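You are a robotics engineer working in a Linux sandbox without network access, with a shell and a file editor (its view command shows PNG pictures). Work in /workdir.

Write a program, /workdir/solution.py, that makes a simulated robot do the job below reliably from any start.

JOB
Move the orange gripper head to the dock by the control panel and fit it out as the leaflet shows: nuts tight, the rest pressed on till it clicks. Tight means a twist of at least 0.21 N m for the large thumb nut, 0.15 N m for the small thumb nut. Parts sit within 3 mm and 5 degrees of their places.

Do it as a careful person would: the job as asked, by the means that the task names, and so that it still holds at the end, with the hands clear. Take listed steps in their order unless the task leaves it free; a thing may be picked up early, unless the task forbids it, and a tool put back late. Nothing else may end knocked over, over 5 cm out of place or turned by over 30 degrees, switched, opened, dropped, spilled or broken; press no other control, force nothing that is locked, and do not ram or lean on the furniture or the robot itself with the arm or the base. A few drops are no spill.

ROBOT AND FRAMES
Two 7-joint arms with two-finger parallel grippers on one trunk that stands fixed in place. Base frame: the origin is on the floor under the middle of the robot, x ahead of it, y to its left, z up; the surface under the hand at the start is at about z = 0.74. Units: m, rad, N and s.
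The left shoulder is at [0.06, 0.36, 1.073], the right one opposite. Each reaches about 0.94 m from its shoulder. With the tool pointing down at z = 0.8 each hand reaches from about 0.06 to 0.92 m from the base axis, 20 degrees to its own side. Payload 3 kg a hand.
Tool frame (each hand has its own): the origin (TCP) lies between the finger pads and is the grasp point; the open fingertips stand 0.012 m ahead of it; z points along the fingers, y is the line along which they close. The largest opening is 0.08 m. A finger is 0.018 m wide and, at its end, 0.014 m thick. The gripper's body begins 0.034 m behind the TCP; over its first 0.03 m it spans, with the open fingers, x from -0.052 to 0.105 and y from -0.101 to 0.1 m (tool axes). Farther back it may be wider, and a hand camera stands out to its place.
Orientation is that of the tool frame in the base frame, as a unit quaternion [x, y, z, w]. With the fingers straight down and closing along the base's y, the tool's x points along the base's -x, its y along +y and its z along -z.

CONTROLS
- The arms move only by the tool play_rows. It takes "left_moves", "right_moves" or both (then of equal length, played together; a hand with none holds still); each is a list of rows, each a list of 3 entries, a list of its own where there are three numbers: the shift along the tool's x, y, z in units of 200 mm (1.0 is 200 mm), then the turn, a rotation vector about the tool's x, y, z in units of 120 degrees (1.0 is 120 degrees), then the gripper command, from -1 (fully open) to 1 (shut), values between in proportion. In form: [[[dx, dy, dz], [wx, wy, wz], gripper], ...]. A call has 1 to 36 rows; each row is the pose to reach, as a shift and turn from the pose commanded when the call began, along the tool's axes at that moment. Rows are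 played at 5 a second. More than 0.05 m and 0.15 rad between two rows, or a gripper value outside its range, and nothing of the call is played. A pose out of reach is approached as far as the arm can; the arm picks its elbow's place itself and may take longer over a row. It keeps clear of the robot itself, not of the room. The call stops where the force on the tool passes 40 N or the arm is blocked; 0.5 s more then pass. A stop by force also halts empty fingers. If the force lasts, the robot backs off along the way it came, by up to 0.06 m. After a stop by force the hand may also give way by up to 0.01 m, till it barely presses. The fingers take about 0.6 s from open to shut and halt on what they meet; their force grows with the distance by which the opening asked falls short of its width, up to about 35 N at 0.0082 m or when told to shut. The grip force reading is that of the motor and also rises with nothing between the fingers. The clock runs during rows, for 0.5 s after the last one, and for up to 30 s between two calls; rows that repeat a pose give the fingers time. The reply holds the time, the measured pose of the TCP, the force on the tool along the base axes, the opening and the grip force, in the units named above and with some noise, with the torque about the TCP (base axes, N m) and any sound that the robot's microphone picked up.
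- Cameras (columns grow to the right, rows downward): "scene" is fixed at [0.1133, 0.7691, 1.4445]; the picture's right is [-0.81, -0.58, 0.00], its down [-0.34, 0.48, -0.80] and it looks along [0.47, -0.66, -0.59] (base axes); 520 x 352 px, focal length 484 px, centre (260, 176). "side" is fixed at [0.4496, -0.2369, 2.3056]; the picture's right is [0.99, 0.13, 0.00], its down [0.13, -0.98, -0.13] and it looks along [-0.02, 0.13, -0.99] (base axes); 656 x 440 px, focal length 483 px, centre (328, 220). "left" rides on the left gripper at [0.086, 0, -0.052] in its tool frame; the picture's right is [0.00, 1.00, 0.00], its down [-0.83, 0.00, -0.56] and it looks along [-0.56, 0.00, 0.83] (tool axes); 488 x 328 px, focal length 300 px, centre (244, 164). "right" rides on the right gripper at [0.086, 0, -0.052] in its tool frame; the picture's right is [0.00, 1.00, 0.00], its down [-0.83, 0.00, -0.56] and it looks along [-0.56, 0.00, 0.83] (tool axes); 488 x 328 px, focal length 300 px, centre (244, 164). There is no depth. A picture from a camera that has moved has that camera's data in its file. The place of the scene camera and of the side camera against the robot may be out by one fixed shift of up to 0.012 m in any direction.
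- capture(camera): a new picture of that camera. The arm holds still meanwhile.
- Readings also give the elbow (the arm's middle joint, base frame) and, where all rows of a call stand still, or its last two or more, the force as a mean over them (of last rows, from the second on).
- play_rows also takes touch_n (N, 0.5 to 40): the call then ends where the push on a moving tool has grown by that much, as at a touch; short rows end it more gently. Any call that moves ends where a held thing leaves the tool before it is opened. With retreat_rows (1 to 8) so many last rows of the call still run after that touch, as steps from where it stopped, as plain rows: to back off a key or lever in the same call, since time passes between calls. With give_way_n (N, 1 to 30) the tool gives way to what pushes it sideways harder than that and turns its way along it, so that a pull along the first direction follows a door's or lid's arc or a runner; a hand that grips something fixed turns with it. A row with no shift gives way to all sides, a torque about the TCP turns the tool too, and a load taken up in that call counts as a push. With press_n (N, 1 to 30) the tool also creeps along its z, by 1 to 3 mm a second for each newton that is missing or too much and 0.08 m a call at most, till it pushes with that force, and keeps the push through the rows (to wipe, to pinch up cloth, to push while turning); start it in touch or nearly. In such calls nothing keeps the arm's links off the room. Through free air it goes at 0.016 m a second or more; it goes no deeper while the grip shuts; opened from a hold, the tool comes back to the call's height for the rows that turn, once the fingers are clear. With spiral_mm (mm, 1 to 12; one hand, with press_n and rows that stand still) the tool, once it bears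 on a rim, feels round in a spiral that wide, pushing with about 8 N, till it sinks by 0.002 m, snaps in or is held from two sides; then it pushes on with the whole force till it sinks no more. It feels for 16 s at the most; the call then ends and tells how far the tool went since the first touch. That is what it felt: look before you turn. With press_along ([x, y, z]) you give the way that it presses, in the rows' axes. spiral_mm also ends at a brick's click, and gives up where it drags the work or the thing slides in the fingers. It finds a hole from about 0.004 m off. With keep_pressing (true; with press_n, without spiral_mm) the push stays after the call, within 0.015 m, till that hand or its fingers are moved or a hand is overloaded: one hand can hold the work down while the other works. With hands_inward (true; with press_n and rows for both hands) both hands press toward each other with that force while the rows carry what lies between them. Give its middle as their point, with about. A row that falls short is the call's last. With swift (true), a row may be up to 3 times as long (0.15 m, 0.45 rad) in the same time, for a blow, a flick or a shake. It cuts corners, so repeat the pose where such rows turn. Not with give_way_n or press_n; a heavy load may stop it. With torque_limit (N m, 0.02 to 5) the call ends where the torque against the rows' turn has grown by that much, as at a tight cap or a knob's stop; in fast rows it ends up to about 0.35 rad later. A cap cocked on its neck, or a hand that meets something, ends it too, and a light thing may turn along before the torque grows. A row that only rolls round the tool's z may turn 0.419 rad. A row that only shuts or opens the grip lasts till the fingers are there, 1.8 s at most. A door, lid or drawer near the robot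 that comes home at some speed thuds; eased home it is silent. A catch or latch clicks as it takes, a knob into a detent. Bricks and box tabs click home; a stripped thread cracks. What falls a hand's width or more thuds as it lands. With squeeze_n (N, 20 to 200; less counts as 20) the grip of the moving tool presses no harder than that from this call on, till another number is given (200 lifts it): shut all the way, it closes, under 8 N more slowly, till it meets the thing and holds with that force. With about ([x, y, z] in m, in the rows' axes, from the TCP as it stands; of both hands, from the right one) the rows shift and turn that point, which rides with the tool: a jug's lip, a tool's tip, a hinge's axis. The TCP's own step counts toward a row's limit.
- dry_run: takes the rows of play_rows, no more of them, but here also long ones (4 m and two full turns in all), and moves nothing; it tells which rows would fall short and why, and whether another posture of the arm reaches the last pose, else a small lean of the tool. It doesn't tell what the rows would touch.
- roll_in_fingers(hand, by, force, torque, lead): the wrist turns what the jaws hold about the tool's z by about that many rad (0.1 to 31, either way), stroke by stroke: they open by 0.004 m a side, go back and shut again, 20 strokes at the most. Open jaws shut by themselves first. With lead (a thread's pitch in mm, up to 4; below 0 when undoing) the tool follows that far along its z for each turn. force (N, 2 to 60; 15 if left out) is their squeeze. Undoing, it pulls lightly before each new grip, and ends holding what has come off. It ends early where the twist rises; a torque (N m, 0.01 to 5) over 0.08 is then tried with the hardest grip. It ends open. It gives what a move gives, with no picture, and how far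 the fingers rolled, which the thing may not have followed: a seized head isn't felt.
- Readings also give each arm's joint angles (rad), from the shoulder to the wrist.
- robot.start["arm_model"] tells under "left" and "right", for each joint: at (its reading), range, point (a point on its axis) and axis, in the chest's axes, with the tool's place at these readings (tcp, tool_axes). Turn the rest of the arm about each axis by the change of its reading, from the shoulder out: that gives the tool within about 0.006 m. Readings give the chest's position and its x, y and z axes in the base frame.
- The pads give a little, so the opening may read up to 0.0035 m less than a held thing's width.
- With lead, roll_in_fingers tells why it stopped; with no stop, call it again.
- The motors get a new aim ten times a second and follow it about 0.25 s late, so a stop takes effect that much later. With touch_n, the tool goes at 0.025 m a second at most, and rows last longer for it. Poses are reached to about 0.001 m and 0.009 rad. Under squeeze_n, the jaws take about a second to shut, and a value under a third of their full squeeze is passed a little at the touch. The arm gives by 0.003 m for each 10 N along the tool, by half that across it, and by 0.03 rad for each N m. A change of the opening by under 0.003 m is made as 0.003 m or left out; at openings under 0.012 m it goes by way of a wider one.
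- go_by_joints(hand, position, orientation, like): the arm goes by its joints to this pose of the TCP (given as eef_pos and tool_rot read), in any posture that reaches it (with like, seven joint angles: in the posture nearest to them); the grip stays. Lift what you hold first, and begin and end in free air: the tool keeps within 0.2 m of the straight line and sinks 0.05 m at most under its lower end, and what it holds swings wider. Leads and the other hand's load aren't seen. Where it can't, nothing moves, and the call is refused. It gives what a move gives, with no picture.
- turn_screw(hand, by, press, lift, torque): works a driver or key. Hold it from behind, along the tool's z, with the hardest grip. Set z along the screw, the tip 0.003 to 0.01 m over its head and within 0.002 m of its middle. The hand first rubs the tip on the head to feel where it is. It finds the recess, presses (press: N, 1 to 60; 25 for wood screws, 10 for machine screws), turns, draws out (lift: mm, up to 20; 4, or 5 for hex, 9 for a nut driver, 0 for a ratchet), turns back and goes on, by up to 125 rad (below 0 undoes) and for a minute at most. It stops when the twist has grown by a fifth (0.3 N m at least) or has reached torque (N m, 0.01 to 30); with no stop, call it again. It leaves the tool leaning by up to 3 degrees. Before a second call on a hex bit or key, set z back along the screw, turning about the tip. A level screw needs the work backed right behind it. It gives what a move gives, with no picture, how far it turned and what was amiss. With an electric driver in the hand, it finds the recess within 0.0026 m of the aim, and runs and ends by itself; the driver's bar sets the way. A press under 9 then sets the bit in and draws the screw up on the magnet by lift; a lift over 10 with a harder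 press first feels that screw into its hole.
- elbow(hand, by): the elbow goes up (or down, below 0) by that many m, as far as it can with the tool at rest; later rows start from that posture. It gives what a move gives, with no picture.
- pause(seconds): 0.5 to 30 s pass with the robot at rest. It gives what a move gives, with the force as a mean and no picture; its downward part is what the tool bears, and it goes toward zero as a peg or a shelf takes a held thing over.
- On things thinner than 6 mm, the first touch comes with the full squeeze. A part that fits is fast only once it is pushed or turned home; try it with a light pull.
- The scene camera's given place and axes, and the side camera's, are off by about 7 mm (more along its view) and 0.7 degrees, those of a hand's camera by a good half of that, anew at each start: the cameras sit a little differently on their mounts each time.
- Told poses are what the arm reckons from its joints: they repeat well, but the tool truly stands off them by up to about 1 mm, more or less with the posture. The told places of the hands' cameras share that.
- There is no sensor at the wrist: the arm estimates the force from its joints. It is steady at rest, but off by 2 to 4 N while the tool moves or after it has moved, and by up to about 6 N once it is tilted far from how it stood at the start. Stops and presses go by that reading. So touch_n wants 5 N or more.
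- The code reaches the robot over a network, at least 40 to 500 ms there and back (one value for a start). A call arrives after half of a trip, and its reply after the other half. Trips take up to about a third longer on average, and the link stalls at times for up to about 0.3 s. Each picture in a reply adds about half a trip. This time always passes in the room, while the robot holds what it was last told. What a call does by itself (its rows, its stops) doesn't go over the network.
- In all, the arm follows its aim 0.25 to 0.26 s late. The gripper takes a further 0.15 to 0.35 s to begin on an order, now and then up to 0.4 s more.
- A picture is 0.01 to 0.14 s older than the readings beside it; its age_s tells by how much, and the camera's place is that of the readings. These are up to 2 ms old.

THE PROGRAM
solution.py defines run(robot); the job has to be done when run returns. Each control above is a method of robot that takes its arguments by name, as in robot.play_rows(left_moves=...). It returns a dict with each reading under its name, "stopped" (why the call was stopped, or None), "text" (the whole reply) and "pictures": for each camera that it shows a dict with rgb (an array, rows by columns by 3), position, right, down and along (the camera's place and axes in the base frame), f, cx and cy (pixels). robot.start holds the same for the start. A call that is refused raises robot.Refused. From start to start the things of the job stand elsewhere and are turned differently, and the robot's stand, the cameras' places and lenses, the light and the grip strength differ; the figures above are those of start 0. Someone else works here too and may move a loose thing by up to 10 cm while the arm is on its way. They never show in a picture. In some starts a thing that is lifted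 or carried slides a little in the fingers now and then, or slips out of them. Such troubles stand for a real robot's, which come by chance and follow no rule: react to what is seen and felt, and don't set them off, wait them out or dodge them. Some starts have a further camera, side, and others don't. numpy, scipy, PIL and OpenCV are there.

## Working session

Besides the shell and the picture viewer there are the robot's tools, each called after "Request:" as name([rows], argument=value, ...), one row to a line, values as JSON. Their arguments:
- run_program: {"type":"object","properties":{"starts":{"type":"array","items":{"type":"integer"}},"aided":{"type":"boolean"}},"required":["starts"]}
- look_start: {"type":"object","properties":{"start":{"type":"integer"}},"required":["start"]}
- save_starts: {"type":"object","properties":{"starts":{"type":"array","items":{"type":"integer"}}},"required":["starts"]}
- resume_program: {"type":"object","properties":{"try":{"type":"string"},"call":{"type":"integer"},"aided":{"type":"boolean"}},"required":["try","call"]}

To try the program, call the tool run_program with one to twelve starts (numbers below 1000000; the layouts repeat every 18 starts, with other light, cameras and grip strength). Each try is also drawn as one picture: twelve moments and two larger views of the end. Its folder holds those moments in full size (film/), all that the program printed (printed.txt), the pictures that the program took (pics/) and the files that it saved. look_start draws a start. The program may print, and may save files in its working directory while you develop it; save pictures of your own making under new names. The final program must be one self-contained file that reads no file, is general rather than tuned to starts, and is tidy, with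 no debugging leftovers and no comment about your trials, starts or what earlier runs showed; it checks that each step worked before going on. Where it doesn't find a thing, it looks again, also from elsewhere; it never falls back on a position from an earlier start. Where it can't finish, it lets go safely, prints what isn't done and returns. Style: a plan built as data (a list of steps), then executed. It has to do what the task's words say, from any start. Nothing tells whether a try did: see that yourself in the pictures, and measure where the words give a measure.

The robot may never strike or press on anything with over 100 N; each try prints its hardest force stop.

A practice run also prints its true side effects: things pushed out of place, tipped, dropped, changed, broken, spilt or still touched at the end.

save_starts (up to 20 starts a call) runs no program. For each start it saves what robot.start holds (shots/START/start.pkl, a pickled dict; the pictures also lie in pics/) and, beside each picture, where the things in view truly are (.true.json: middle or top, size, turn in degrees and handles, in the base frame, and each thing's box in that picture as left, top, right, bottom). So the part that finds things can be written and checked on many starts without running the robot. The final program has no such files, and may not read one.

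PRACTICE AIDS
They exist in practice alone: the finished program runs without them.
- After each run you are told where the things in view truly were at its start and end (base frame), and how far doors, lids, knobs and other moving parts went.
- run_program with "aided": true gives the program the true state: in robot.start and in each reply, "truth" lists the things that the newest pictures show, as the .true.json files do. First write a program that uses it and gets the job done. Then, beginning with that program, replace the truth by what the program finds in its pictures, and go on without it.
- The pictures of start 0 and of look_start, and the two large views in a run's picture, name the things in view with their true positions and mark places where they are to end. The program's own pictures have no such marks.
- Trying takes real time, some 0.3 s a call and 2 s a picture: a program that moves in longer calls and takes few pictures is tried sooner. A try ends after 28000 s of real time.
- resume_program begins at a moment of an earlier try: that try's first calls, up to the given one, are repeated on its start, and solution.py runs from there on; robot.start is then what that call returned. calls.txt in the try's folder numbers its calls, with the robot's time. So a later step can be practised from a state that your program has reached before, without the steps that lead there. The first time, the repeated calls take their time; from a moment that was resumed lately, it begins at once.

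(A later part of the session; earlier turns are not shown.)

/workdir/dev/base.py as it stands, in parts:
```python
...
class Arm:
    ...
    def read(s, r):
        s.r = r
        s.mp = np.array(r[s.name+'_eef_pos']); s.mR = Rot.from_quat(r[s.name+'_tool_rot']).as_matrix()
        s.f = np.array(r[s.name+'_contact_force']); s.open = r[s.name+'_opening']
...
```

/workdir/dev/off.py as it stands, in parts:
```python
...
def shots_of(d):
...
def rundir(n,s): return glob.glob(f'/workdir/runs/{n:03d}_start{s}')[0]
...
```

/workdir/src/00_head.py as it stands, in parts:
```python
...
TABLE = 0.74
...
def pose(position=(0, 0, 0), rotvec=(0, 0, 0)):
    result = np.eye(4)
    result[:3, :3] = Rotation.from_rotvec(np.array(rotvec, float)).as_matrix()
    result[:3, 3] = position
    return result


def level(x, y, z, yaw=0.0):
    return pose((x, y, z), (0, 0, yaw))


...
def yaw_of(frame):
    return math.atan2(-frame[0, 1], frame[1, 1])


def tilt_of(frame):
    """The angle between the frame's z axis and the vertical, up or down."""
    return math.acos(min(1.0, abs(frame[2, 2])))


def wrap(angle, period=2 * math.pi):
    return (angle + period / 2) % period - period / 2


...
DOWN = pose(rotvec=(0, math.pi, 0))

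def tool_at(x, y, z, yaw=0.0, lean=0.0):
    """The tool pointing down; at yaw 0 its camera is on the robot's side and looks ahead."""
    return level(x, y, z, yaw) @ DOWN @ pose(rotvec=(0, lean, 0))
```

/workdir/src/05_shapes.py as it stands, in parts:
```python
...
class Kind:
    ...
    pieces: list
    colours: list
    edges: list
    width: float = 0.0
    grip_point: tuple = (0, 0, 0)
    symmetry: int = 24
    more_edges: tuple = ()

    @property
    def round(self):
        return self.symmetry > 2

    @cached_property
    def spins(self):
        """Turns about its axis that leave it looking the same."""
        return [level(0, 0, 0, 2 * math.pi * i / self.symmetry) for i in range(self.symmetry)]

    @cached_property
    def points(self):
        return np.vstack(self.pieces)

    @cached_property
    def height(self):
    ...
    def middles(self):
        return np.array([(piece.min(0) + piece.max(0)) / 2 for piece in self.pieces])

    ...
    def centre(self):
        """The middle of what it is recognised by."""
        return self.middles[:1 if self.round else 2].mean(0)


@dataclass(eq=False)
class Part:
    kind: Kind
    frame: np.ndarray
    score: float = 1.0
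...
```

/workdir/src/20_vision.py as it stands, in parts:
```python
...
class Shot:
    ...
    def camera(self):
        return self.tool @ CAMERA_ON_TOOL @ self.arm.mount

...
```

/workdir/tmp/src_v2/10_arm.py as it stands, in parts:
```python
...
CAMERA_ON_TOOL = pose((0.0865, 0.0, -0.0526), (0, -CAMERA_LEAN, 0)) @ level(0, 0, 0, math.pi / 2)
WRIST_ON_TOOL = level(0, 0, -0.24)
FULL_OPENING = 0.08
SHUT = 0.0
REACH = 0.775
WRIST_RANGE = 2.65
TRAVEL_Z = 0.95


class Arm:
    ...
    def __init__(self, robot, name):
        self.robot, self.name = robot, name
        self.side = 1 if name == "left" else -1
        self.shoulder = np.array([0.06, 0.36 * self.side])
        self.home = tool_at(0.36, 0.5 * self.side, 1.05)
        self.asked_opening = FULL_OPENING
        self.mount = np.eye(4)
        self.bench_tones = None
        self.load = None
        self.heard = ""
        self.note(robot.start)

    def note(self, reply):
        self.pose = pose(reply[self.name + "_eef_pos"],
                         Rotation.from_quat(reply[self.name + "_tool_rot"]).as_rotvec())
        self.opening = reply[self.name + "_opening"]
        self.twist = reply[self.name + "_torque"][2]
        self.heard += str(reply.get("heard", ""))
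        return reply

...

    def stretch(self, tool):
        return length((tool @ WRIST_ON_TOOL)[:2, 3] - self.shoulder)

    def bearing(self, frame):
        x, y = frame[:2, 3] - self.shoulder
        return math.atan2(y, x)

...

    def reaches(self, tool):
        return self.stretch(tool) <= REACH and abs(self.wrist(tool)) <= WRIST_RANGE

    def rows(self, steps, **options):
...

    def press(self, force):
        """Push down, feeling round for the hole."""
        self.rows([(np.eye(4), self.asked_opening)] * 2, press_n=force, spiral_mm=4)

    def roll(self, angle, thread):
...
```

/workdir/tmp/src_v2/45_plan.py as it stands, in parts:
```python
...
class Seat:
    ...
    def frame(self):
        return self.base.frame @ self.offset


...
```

View /workdir/tmp/a.png

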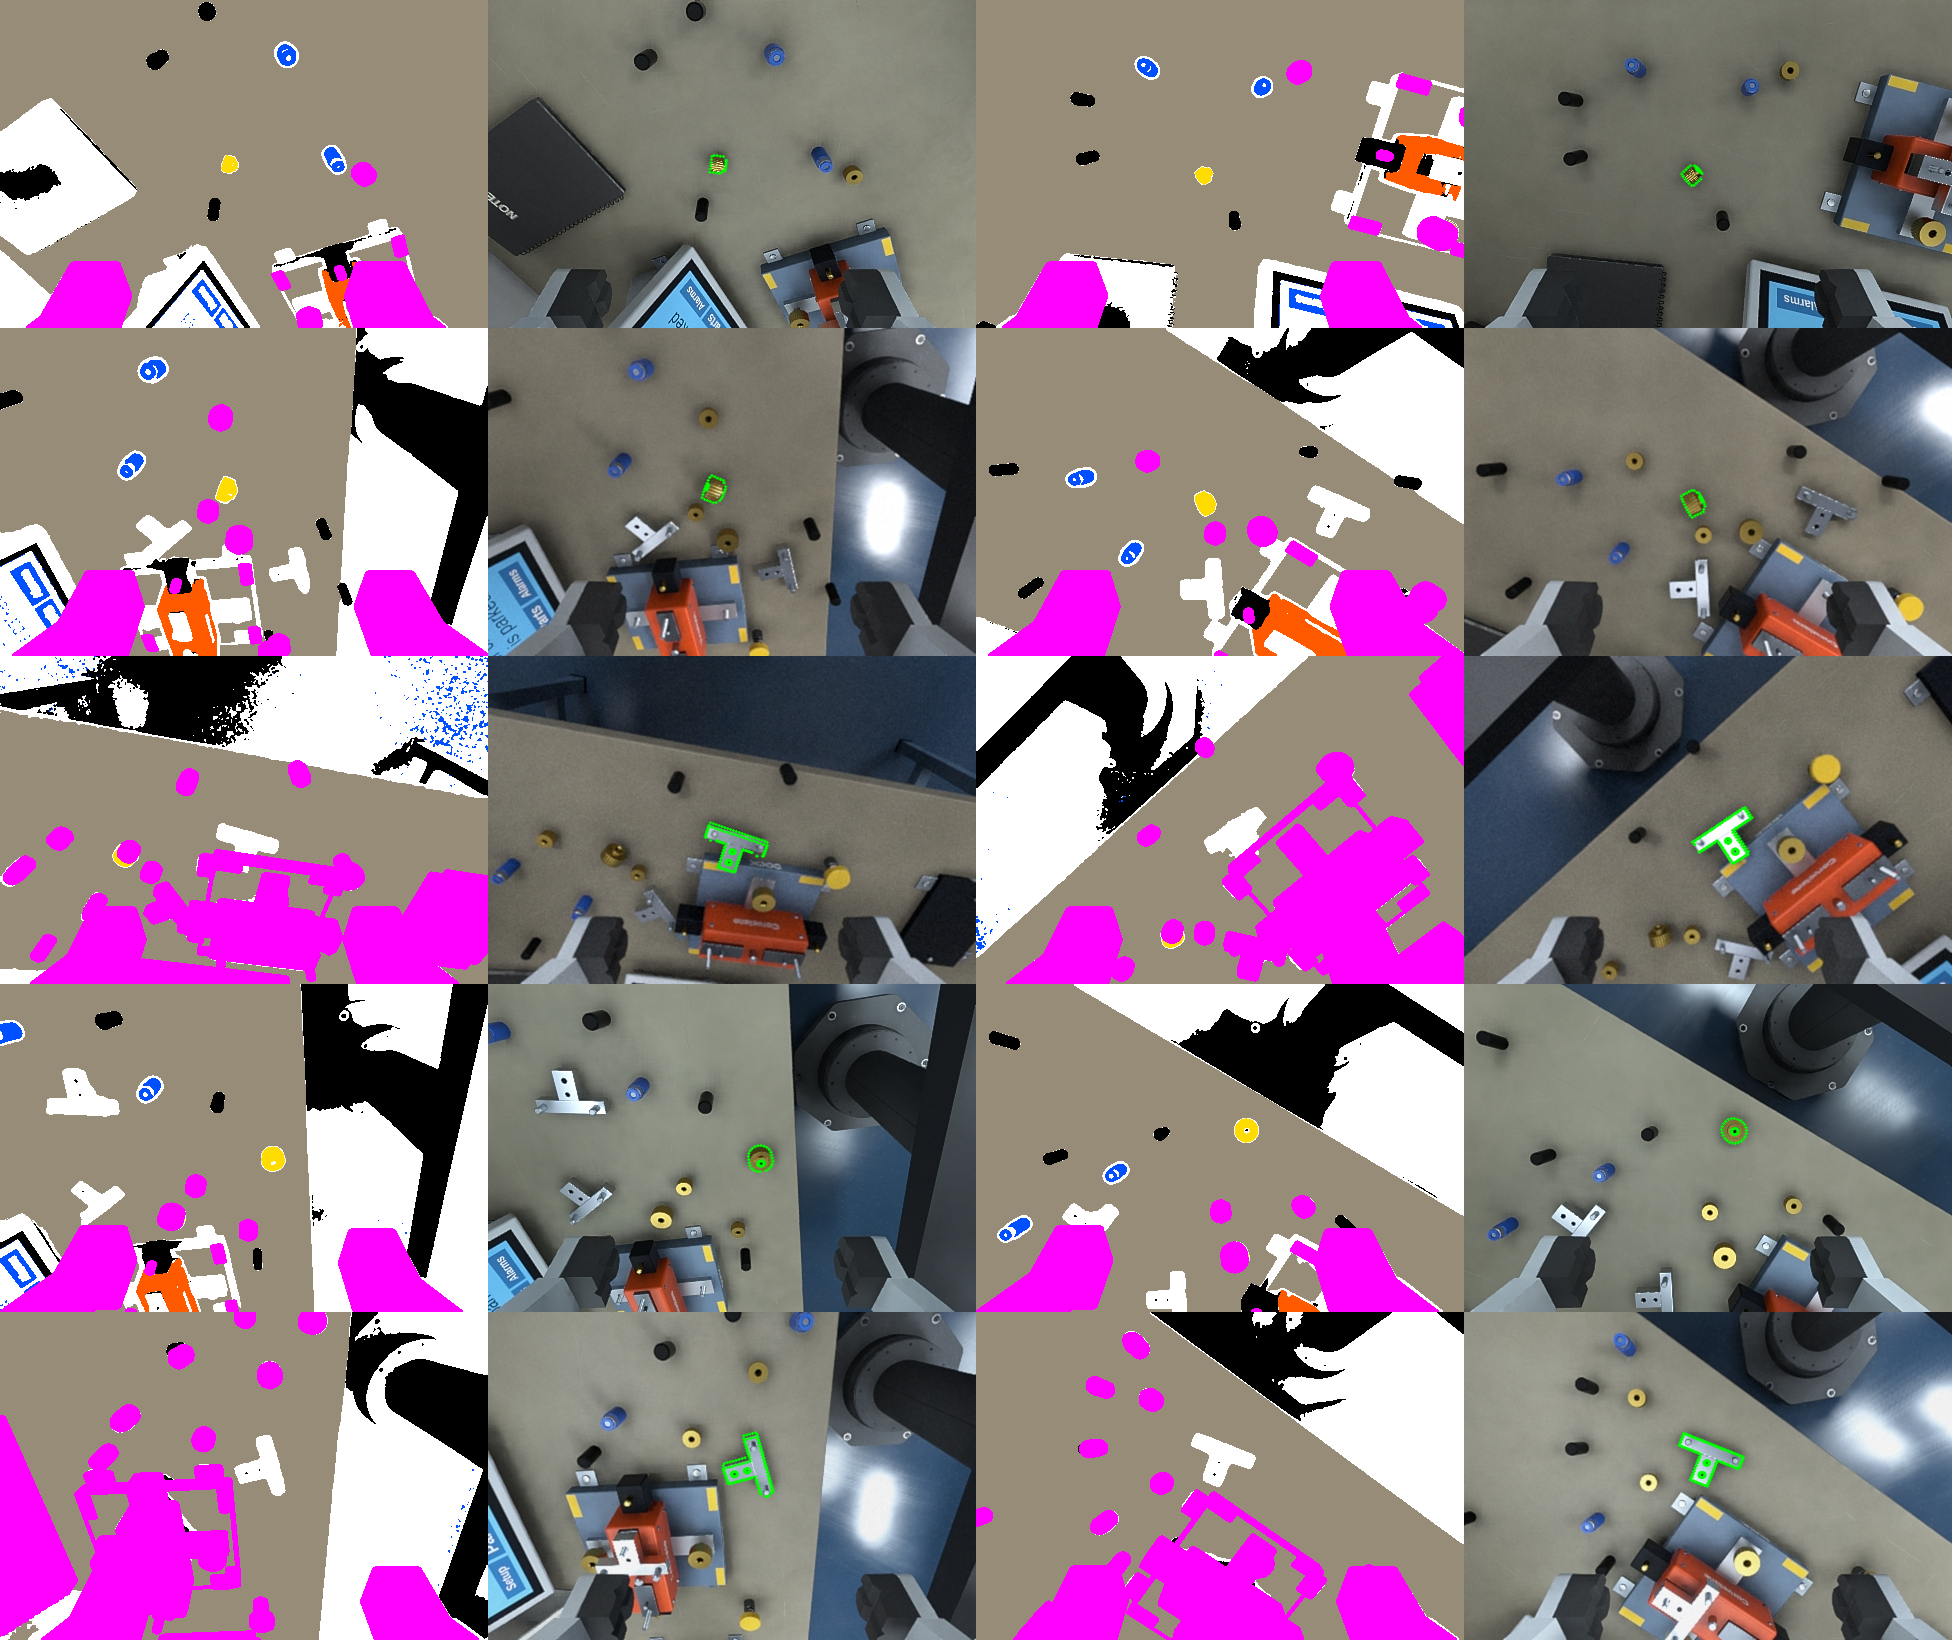

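```bash
cd /workdir; python3 - <<'E'
def sub(f,a,b,n=1):
    s=open(f).read(); assert s.count(a)>=1,(f,a); assert n!=1 or s.count(a)==1,(f,a,s.count(a)); open(f,'w').write(s.replace(a,b))
f='src/00_head.py'
sub(f,'''def tool_at(x, y, z, yaw=0.0, lean=0.0):
    """The tool pointing down; at yaw 0 its camera is on the robot's side and looks ahead."""
    return level(x, y, z, yaw) @ DOWN @ pose(rotvec=(0, lean, 0))
''','''def tool_at(x, y, z, yaw=0.0, lean=0.0):
    """The tool pointing down; at yaw 0 its camera is on the robot's side, and a lean raises the camera."""
    return level(x, y, z, yaw) @ DOWN @ pose(rotvec=(0, lean, 0))


def straightened(tool):
    return tool_at(*tool[:3, 3], yaw_of(tool))
''')
f='src/05_shapes.py'
sub(f,'''    @property
    def edges(self):''','''    @property
    def standing(self):
        """Whether it stands upright on the bench itself."""
        return self.upright and abs(self.frame[2, 3] - TABLE) < 0.003

    @property
    def edges(self):''')
sub(f,'''        return self.middles[:1 if self.round else 2].mean(0)
''','''        return self.middles[:1 if self.round else 2].mean(0)

    @cached_property
    def safe_tilt(self):
        """A tilt from which it falls back onto its foot."""
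        return 0.7 * math.atan2(self.points[self.points[:, 2] == 0, 0].max(), 0.6 * self.height)
''')
f='src/10_arm.py'
sub(f,'''WRIST_ON_TOOL = level(0, 0, -0.24)
''','''WRIST_ON_TOOL = level(0, 0, -0.24)
SHOULDER_Z, UPPER_ARM, FOREARM, WRIST_OFFSET, FOREARM_KINK = 1.073, 0.326, 0.393, 0.088, 0.21
''')
sub(f,'''        self.note(robot.start)

''','''        self.note(robot.start)
        self.easy_joints = None

''')
sub(f,'''        self.twist = reply[self.name + "_torque"][2]
''','''        self.joints = reply[self.name + "_joint angles"]
''')
sub(f,'''    def stretch(self, tool):''','''    @property
    def contorted(self):
        return abs(self.joints[4]) > 2.2 or self.joints[5] < -0.3

    def stretch(self, tool):''')
sub(f,'''    def reaches(self, tool):
        return self.stretch(tool) <= REACH and abs(self.wrist(tool)) <= WRIST_RANGE
''','''    def forearm(self, tool):
        """The forearm's frame for this pose, with the elbow up: x points to the wrist and z upwards."""
        wrist = tool @ WRIST_ON_TOOL
        out, down = self.stretch(tool) - WRIST_OFFSET, SHOULDER_Z - wrist[2, 3]
        span = math.hypot(out, down)
        corner = math.acos(np.clip((span ** 2 + FOREARM ** 2 - UPPER_ARM ** 2) / (2 * span * FOREARM), -1, 1))
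        slope = math.atan2(down, out) + corner + FOREARM_KINK
        return level(0, 0, 0, self.bearing(wrist)) @ pose(rotvec=(0, slope, 0))

    def strain(self, tool):
        """How awkward this pose is for the arm; the tool had best bend down from the forearm, in its plane."""
        stretch, wrist = self.stretch(tool), self.wrist(tool)
        if stretch > REACH or abs(wrist) > WRIST_RANGE:
            return math.inf
        forearm = self.forearm(tool)
        _, aside, up = tool[:3, 2] @ forearm[:3, :3]
        if tilt_of(tool) > 0.1:
            x, y, _ = forearm[:3, 0] @ tool[:3, :3]
            wrist += wrap(math.atan2(-y, -x) + self.side * math.pi / 4 - wrist)
        excesses = np.array([stretch - 0.7, abs(wrist) - WRIST_RANGE, up, abs(aside) - 0.5])
        return 0.03 * wrist ** 2 + 3 * tilt_of(tool) + np.maximum(0, excesses) @ (20, 40, 30, 30)

    def unwind(self):
        """Take up an easy posture again, at the home pose."""
        joints = np.array(EASY_JOINTS) * (-self.side, 1, -self.side, 1, -self.side, 1, -self.side)
        with suppress(self.robot.Refused):
            self.note(self.robot.go_by_joints(hand=self.name, position=self.home[:3, 3].tolist(), like=joints.tolist(),
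                                              orientation=Rotation.from_matrix(self.home[:3, :3]).as_quat().tolist()))
''')
sub(f,'''        self.easy_joints = None
''','')
sub(f,'''TRAVEL_Z = 0.95
''','''TRAVEL_Z = 0.95
EASY_JOINTS = (-0.28, -0.68, -0.15, 2.75, -0.11, 1.08, -0.34)
''')
sub(f,'''    def press(self, force):
        """Push down, feeling round for the hole."""
        self.rows([(np.eye(4), self.asked_opening)] * 2, press_n=force, spiral_mm=4)
''','''    def feel_in(self, force):
        """Push down, feeling round for the hole."""
        self.rows([(np.eye(4), self.asked_opening)] * 2, press_n=force, spiral_mm=4)

    def press(self, force):
        self.rows([(np.eye(4), self.asked_opening)] * 12, press_n=force)
''')
E
cat > tmp/t31.py <<'E'
exec(open('/workdir/dev/off.py').read())
# compare the posture model with the joints read
rows=[]
for st in (56,57,60,61,64,67,70):
    arms,shots,log=shots_of(rundir(16,st))
    for n,k,r in log[1:]:
        if n=='play_rows':
            a=arms['left' if 'left_moves' in k else 'right']; a.note(r); T=a.pose; F=a.forearm(T)
            fwd,aside,up=T[:3,2]@F[:3,:3]; x,y,_=F[:3,0]@T[:3,:3]
            w=a.wrist(T); w2=w+wrap(math.atan2(-y,-x)+a.side*math.pi/4-w)
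            rows.append((a.side,tilt_of(T),a.stretch(T),aside,up,w,w2,*a.joints[4:],a.joints[2],T[2,3]))
R=np.array(rows)
for side in (1,-1):
    r=R[(R[:,0]==side)&(R[:,1]>0.25)&(abs(R[:,3])>0.2)]; print(r[::max(1,len(r)//14)].round(2))
    r=R[(R[:,0]==side)&(R[:,1]<0.1)]; r=r[np.argsort(r[:,2])]; print(r[::len(r)//8].round(2))
E
python3 tmp/t31.py
```

```text
[[ 1.    0.29  0.63 -0.26 -0.86  2.02  1.77  0.27  1.06  1.02  0.09  0.97]
 [ 1.    0.5   0.61 -0.21 -0.98  1.33  1.17  0.06  1.5   0.53  0.81  1.03]
 [ 1.    0.3   0.5  -0.26 -0.8   2.03  1.7   0.35  0.96  0.94  0.22  0.97]
 [ 1.    0.3   0.56 -0.27 -0.82  2.02  1.72  0.3   0.99  0.98  0.2   0.97]
 [ 1.    0.3   0.68 -0.26 -0.89  2.02  1.8   0.29  1.15  1.03  0.02  0.97]
 [ 1.    0.43  0.65  0.33 -0.53 -1.54 -1.01 -0.07  0.52 -2.16 -0.53  0.91]
 [ 1.    0.5   0.69  0.22 -0.34 -1.94 -1.38 -0.06  0.32 -2.55 -0.29  0.85]
 [ 1.    0.5   0.72  0.21 -0.32 -1.97 -1.42 -0.07  0.36 -2.57 -0.23  0.77]
 [ 1.    0.5   0.72  0.21 -0.32 -1.96 -1.4  -0.07  0.36 -2.55 -0.24  0.77]
 [ 1.    0.5   0.72  0.21 -0.32 -1.96 -1.4  -0.07  0.37 -2.55 -0.24  0.77]
 [ 1.    0.5   0.69  0.46 -0.7  -0.68 -0.13  0.03  0.86 -1.31 -0.64  0.81]
 [ 1.    0.5   0.69  0.46 -0.67 -0.68 -0.1   0.06  0.81 -1.3  -0.62  0.77]
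 [ 1.    0.3   0.62 -0.26 -0.86  2.02  1.76  0.26  1.05  1.02  0.15  0.97]
 [ 1.    0.5   0.58 -0.24 -0.96  1.43  1.23  0.25  1.46  0.46  0.    1.03]
 [ 1.    0.45  0.69  0.38 -0.89 -0.4  -0.1  -0.43  1.27 -0.89  0.04  0.97]
 [ 1.    0.29  0.69 -0.26 -0.9   2.02  1.81  0.27  1.16  1.05  0.05  0.97]]
[[ 1.    0.01  0.28 -0.   -0.5  -0.04 -0.05  1.44  1.18 -1.71  1.51  0.86]
 [ 1.    0.    0.45 -0.   -0.54  0.12  0.12  0.07  0.47 -0.71 -0.32  0.87]
 [ 1.    0.01  0.52  0.01 -0.4   0.45  0.47  0.81  0.5  -0.88 -0.62  0.77]
 [ 1.    0.    0.57 -0.   -0.81  0.78  0.78 -0.02  0.86  0.01  0.1   0.97]
 [ 1.    0.01  0.61 -0.01 -0.68 -0.42 -0.44  0.03  0.68 -1.23 -0.02  0.87]
 [ 1.    0.01  0.64 -0.   -0.74  2.55  2.55 -0.    0.77  1.77  0.01  0.88]
 [ 1.    0.    0.67 -0.   -0.64 -0.28 -0.28 -0.02  0.65 -1.05  0.02  0.78]
 [ 1.    0.    0.69 -0.   -0.66  0.02  0.02  0.12  0.67 -0.83 -0.09  0.76]
 [ 1.    0.01  0.77 -0.01 -0.83 -0.12 -0.12 -0.29  0.97 -0.79  0.26  0.76]]
[[-1.    0.3   0.73 -0.27 -0.93  0.45  0.27 -0.55  1.33 -0.93  0.42  0.97]
 [-1.    0.45  0.73  0.38 -0.91 -1.99 -1.73  0.23  1.32  1.05  0.28  0.97]
 [-1.    0.51  0.67  0.22 -0.98 -1.34 -1.21  0.13  1.59  0.5   0.3   1.03]
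 [-1.    0.5   0.67  0.21 -0.98 -1.34 -1.21 -0.05  1.57  0.64  0.77  1.03]
 [-1.    0.5   0.73  0.25 -0.96 -1.45 -1.33 -0.19  1.68  0.82  0.82  1.03]
 [-1.    0.51  0.67  0.22 -0.98 -1.34 -1.2  -0.2   1.59  0.75  1.04  1.03]
 [-1.    0.5   0.74  0.26 -0.96 -1.45 -1.33  0.8   1.89  0.29  2.18  1.03]
 [-1.    0.3   0.67 -0.27 -0.89  0.45  0.22 -0.54  1.21 -0.88  0.48  0.97]
 [-1.    0.45  0.7   0.38 -0.9  -1.97 -1.68  0.19  1.26  1.04  0.41  0.97]
 [-1.    0.49  0.54  0.27 -0.95 -1.53 -1.28  0.29  1.41  0.51  0.42  1.03]
 [-1.    0.3   0.67 -0.26 -0.89  0.45  0.22 -0.51  1.2  -0.89  0.44  0.97]
 [-1.    0.44  0.7   0.37 -0.9  -1.96 -1.68  0.21  1.25  1.03  0.38  0.97]
 [-1.    0.5   0.56  0.22 -0.97 -1.37 -1.18  0.21  1.46  0.42  0.37  1.03]
 [-1.    0.29  0.74 -0.26 -0.93  0.45  0.27 -0.54  1.34 -0.94  0.4   0.97]
 [-1.    0.45  0.73  0.38 -0.91 -1.98 -1.73  0.26  1.33  1.03  0.25  0.97]
 [-1.    0.51  0.72  0.21 -0.97 -1.3  -1.19  0.1   1.67  0.49  0.26  1.03]
 [-1.    0.3   0.61 -0.27 -0.85  0.45  0.18 -0.46  1.09 -0.89  0.47  0.97]
 [-1.    0.45  0.64  0.37 -0.87 -1.96 -1.62  0.22  1.16  0.99  0.53  0.97]
 [-1.    0.29  0.65 -0.26 -0.87  0.45  0.21 -0.49  1.15 -0.89  0.44  0.97]
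 [-1.    0.45  0.68  0.37 -0.88 -1.97 -1.66  0.21  1.21  1.02  0.44  0.97]
 [-1.    0.3   0.73 -0.27 -0.93  0.45  0.26 -0.53  1.32 -0.94  0.38  0.97]
 [-1.    0.45  0.73  0.39 -0.91 -1.99 -1.73  0.27  1.33  1.03  0.23  0.97]
 [-1.    0.5   0.72  0.2  -0.97 -1.3  -1.2   0.11  1.67  0.48  0.24  1.03]]
[[-1.    0.01  0.31  0.   -0.05  0.25  0.3  -1.18  0.02 -0.13  0.07  0.76]
 [-1.    0.    0.4  -0.   -0.23 -0.11 -0.12 -0.73  0.21 -0.13  0.38  0.77]
 [-1.    0.    0.44  0.   -0.27 -0.03 -0.02 -0.44  0.22 -0.44  0.25  0.77]
 [-1.    0.01  0.46 -0.   -0.53 -0.12 -0.12 -0.16  0.48 -0.55  0.44  0.86]
 [-1.    0.02  0.51  0.02 -0.38  0.06  0.1  -0.48  0.37 -0.51  0.37  0.77]
 [-1.    0.    0.56 -0.   -0.53 -0.1  -0.11 -0.12  0.49 -0.6   0.11  0.81]
 [-1.    0.    0.61 -0.   -0.53 -1.43 -1.44  0.04  0.51  0.63 -0.04  0.76]
 [-1.    0.    0.68 -0.   -0.66 -0.06 -0.07 -0.27  0.69 -0.56  0.22  0.77]
 [-1.    0.01  0.77 -0.01 -0.9   0.17  0.16  0.29  1.08 -1.08 -0.32  0.86]]
```

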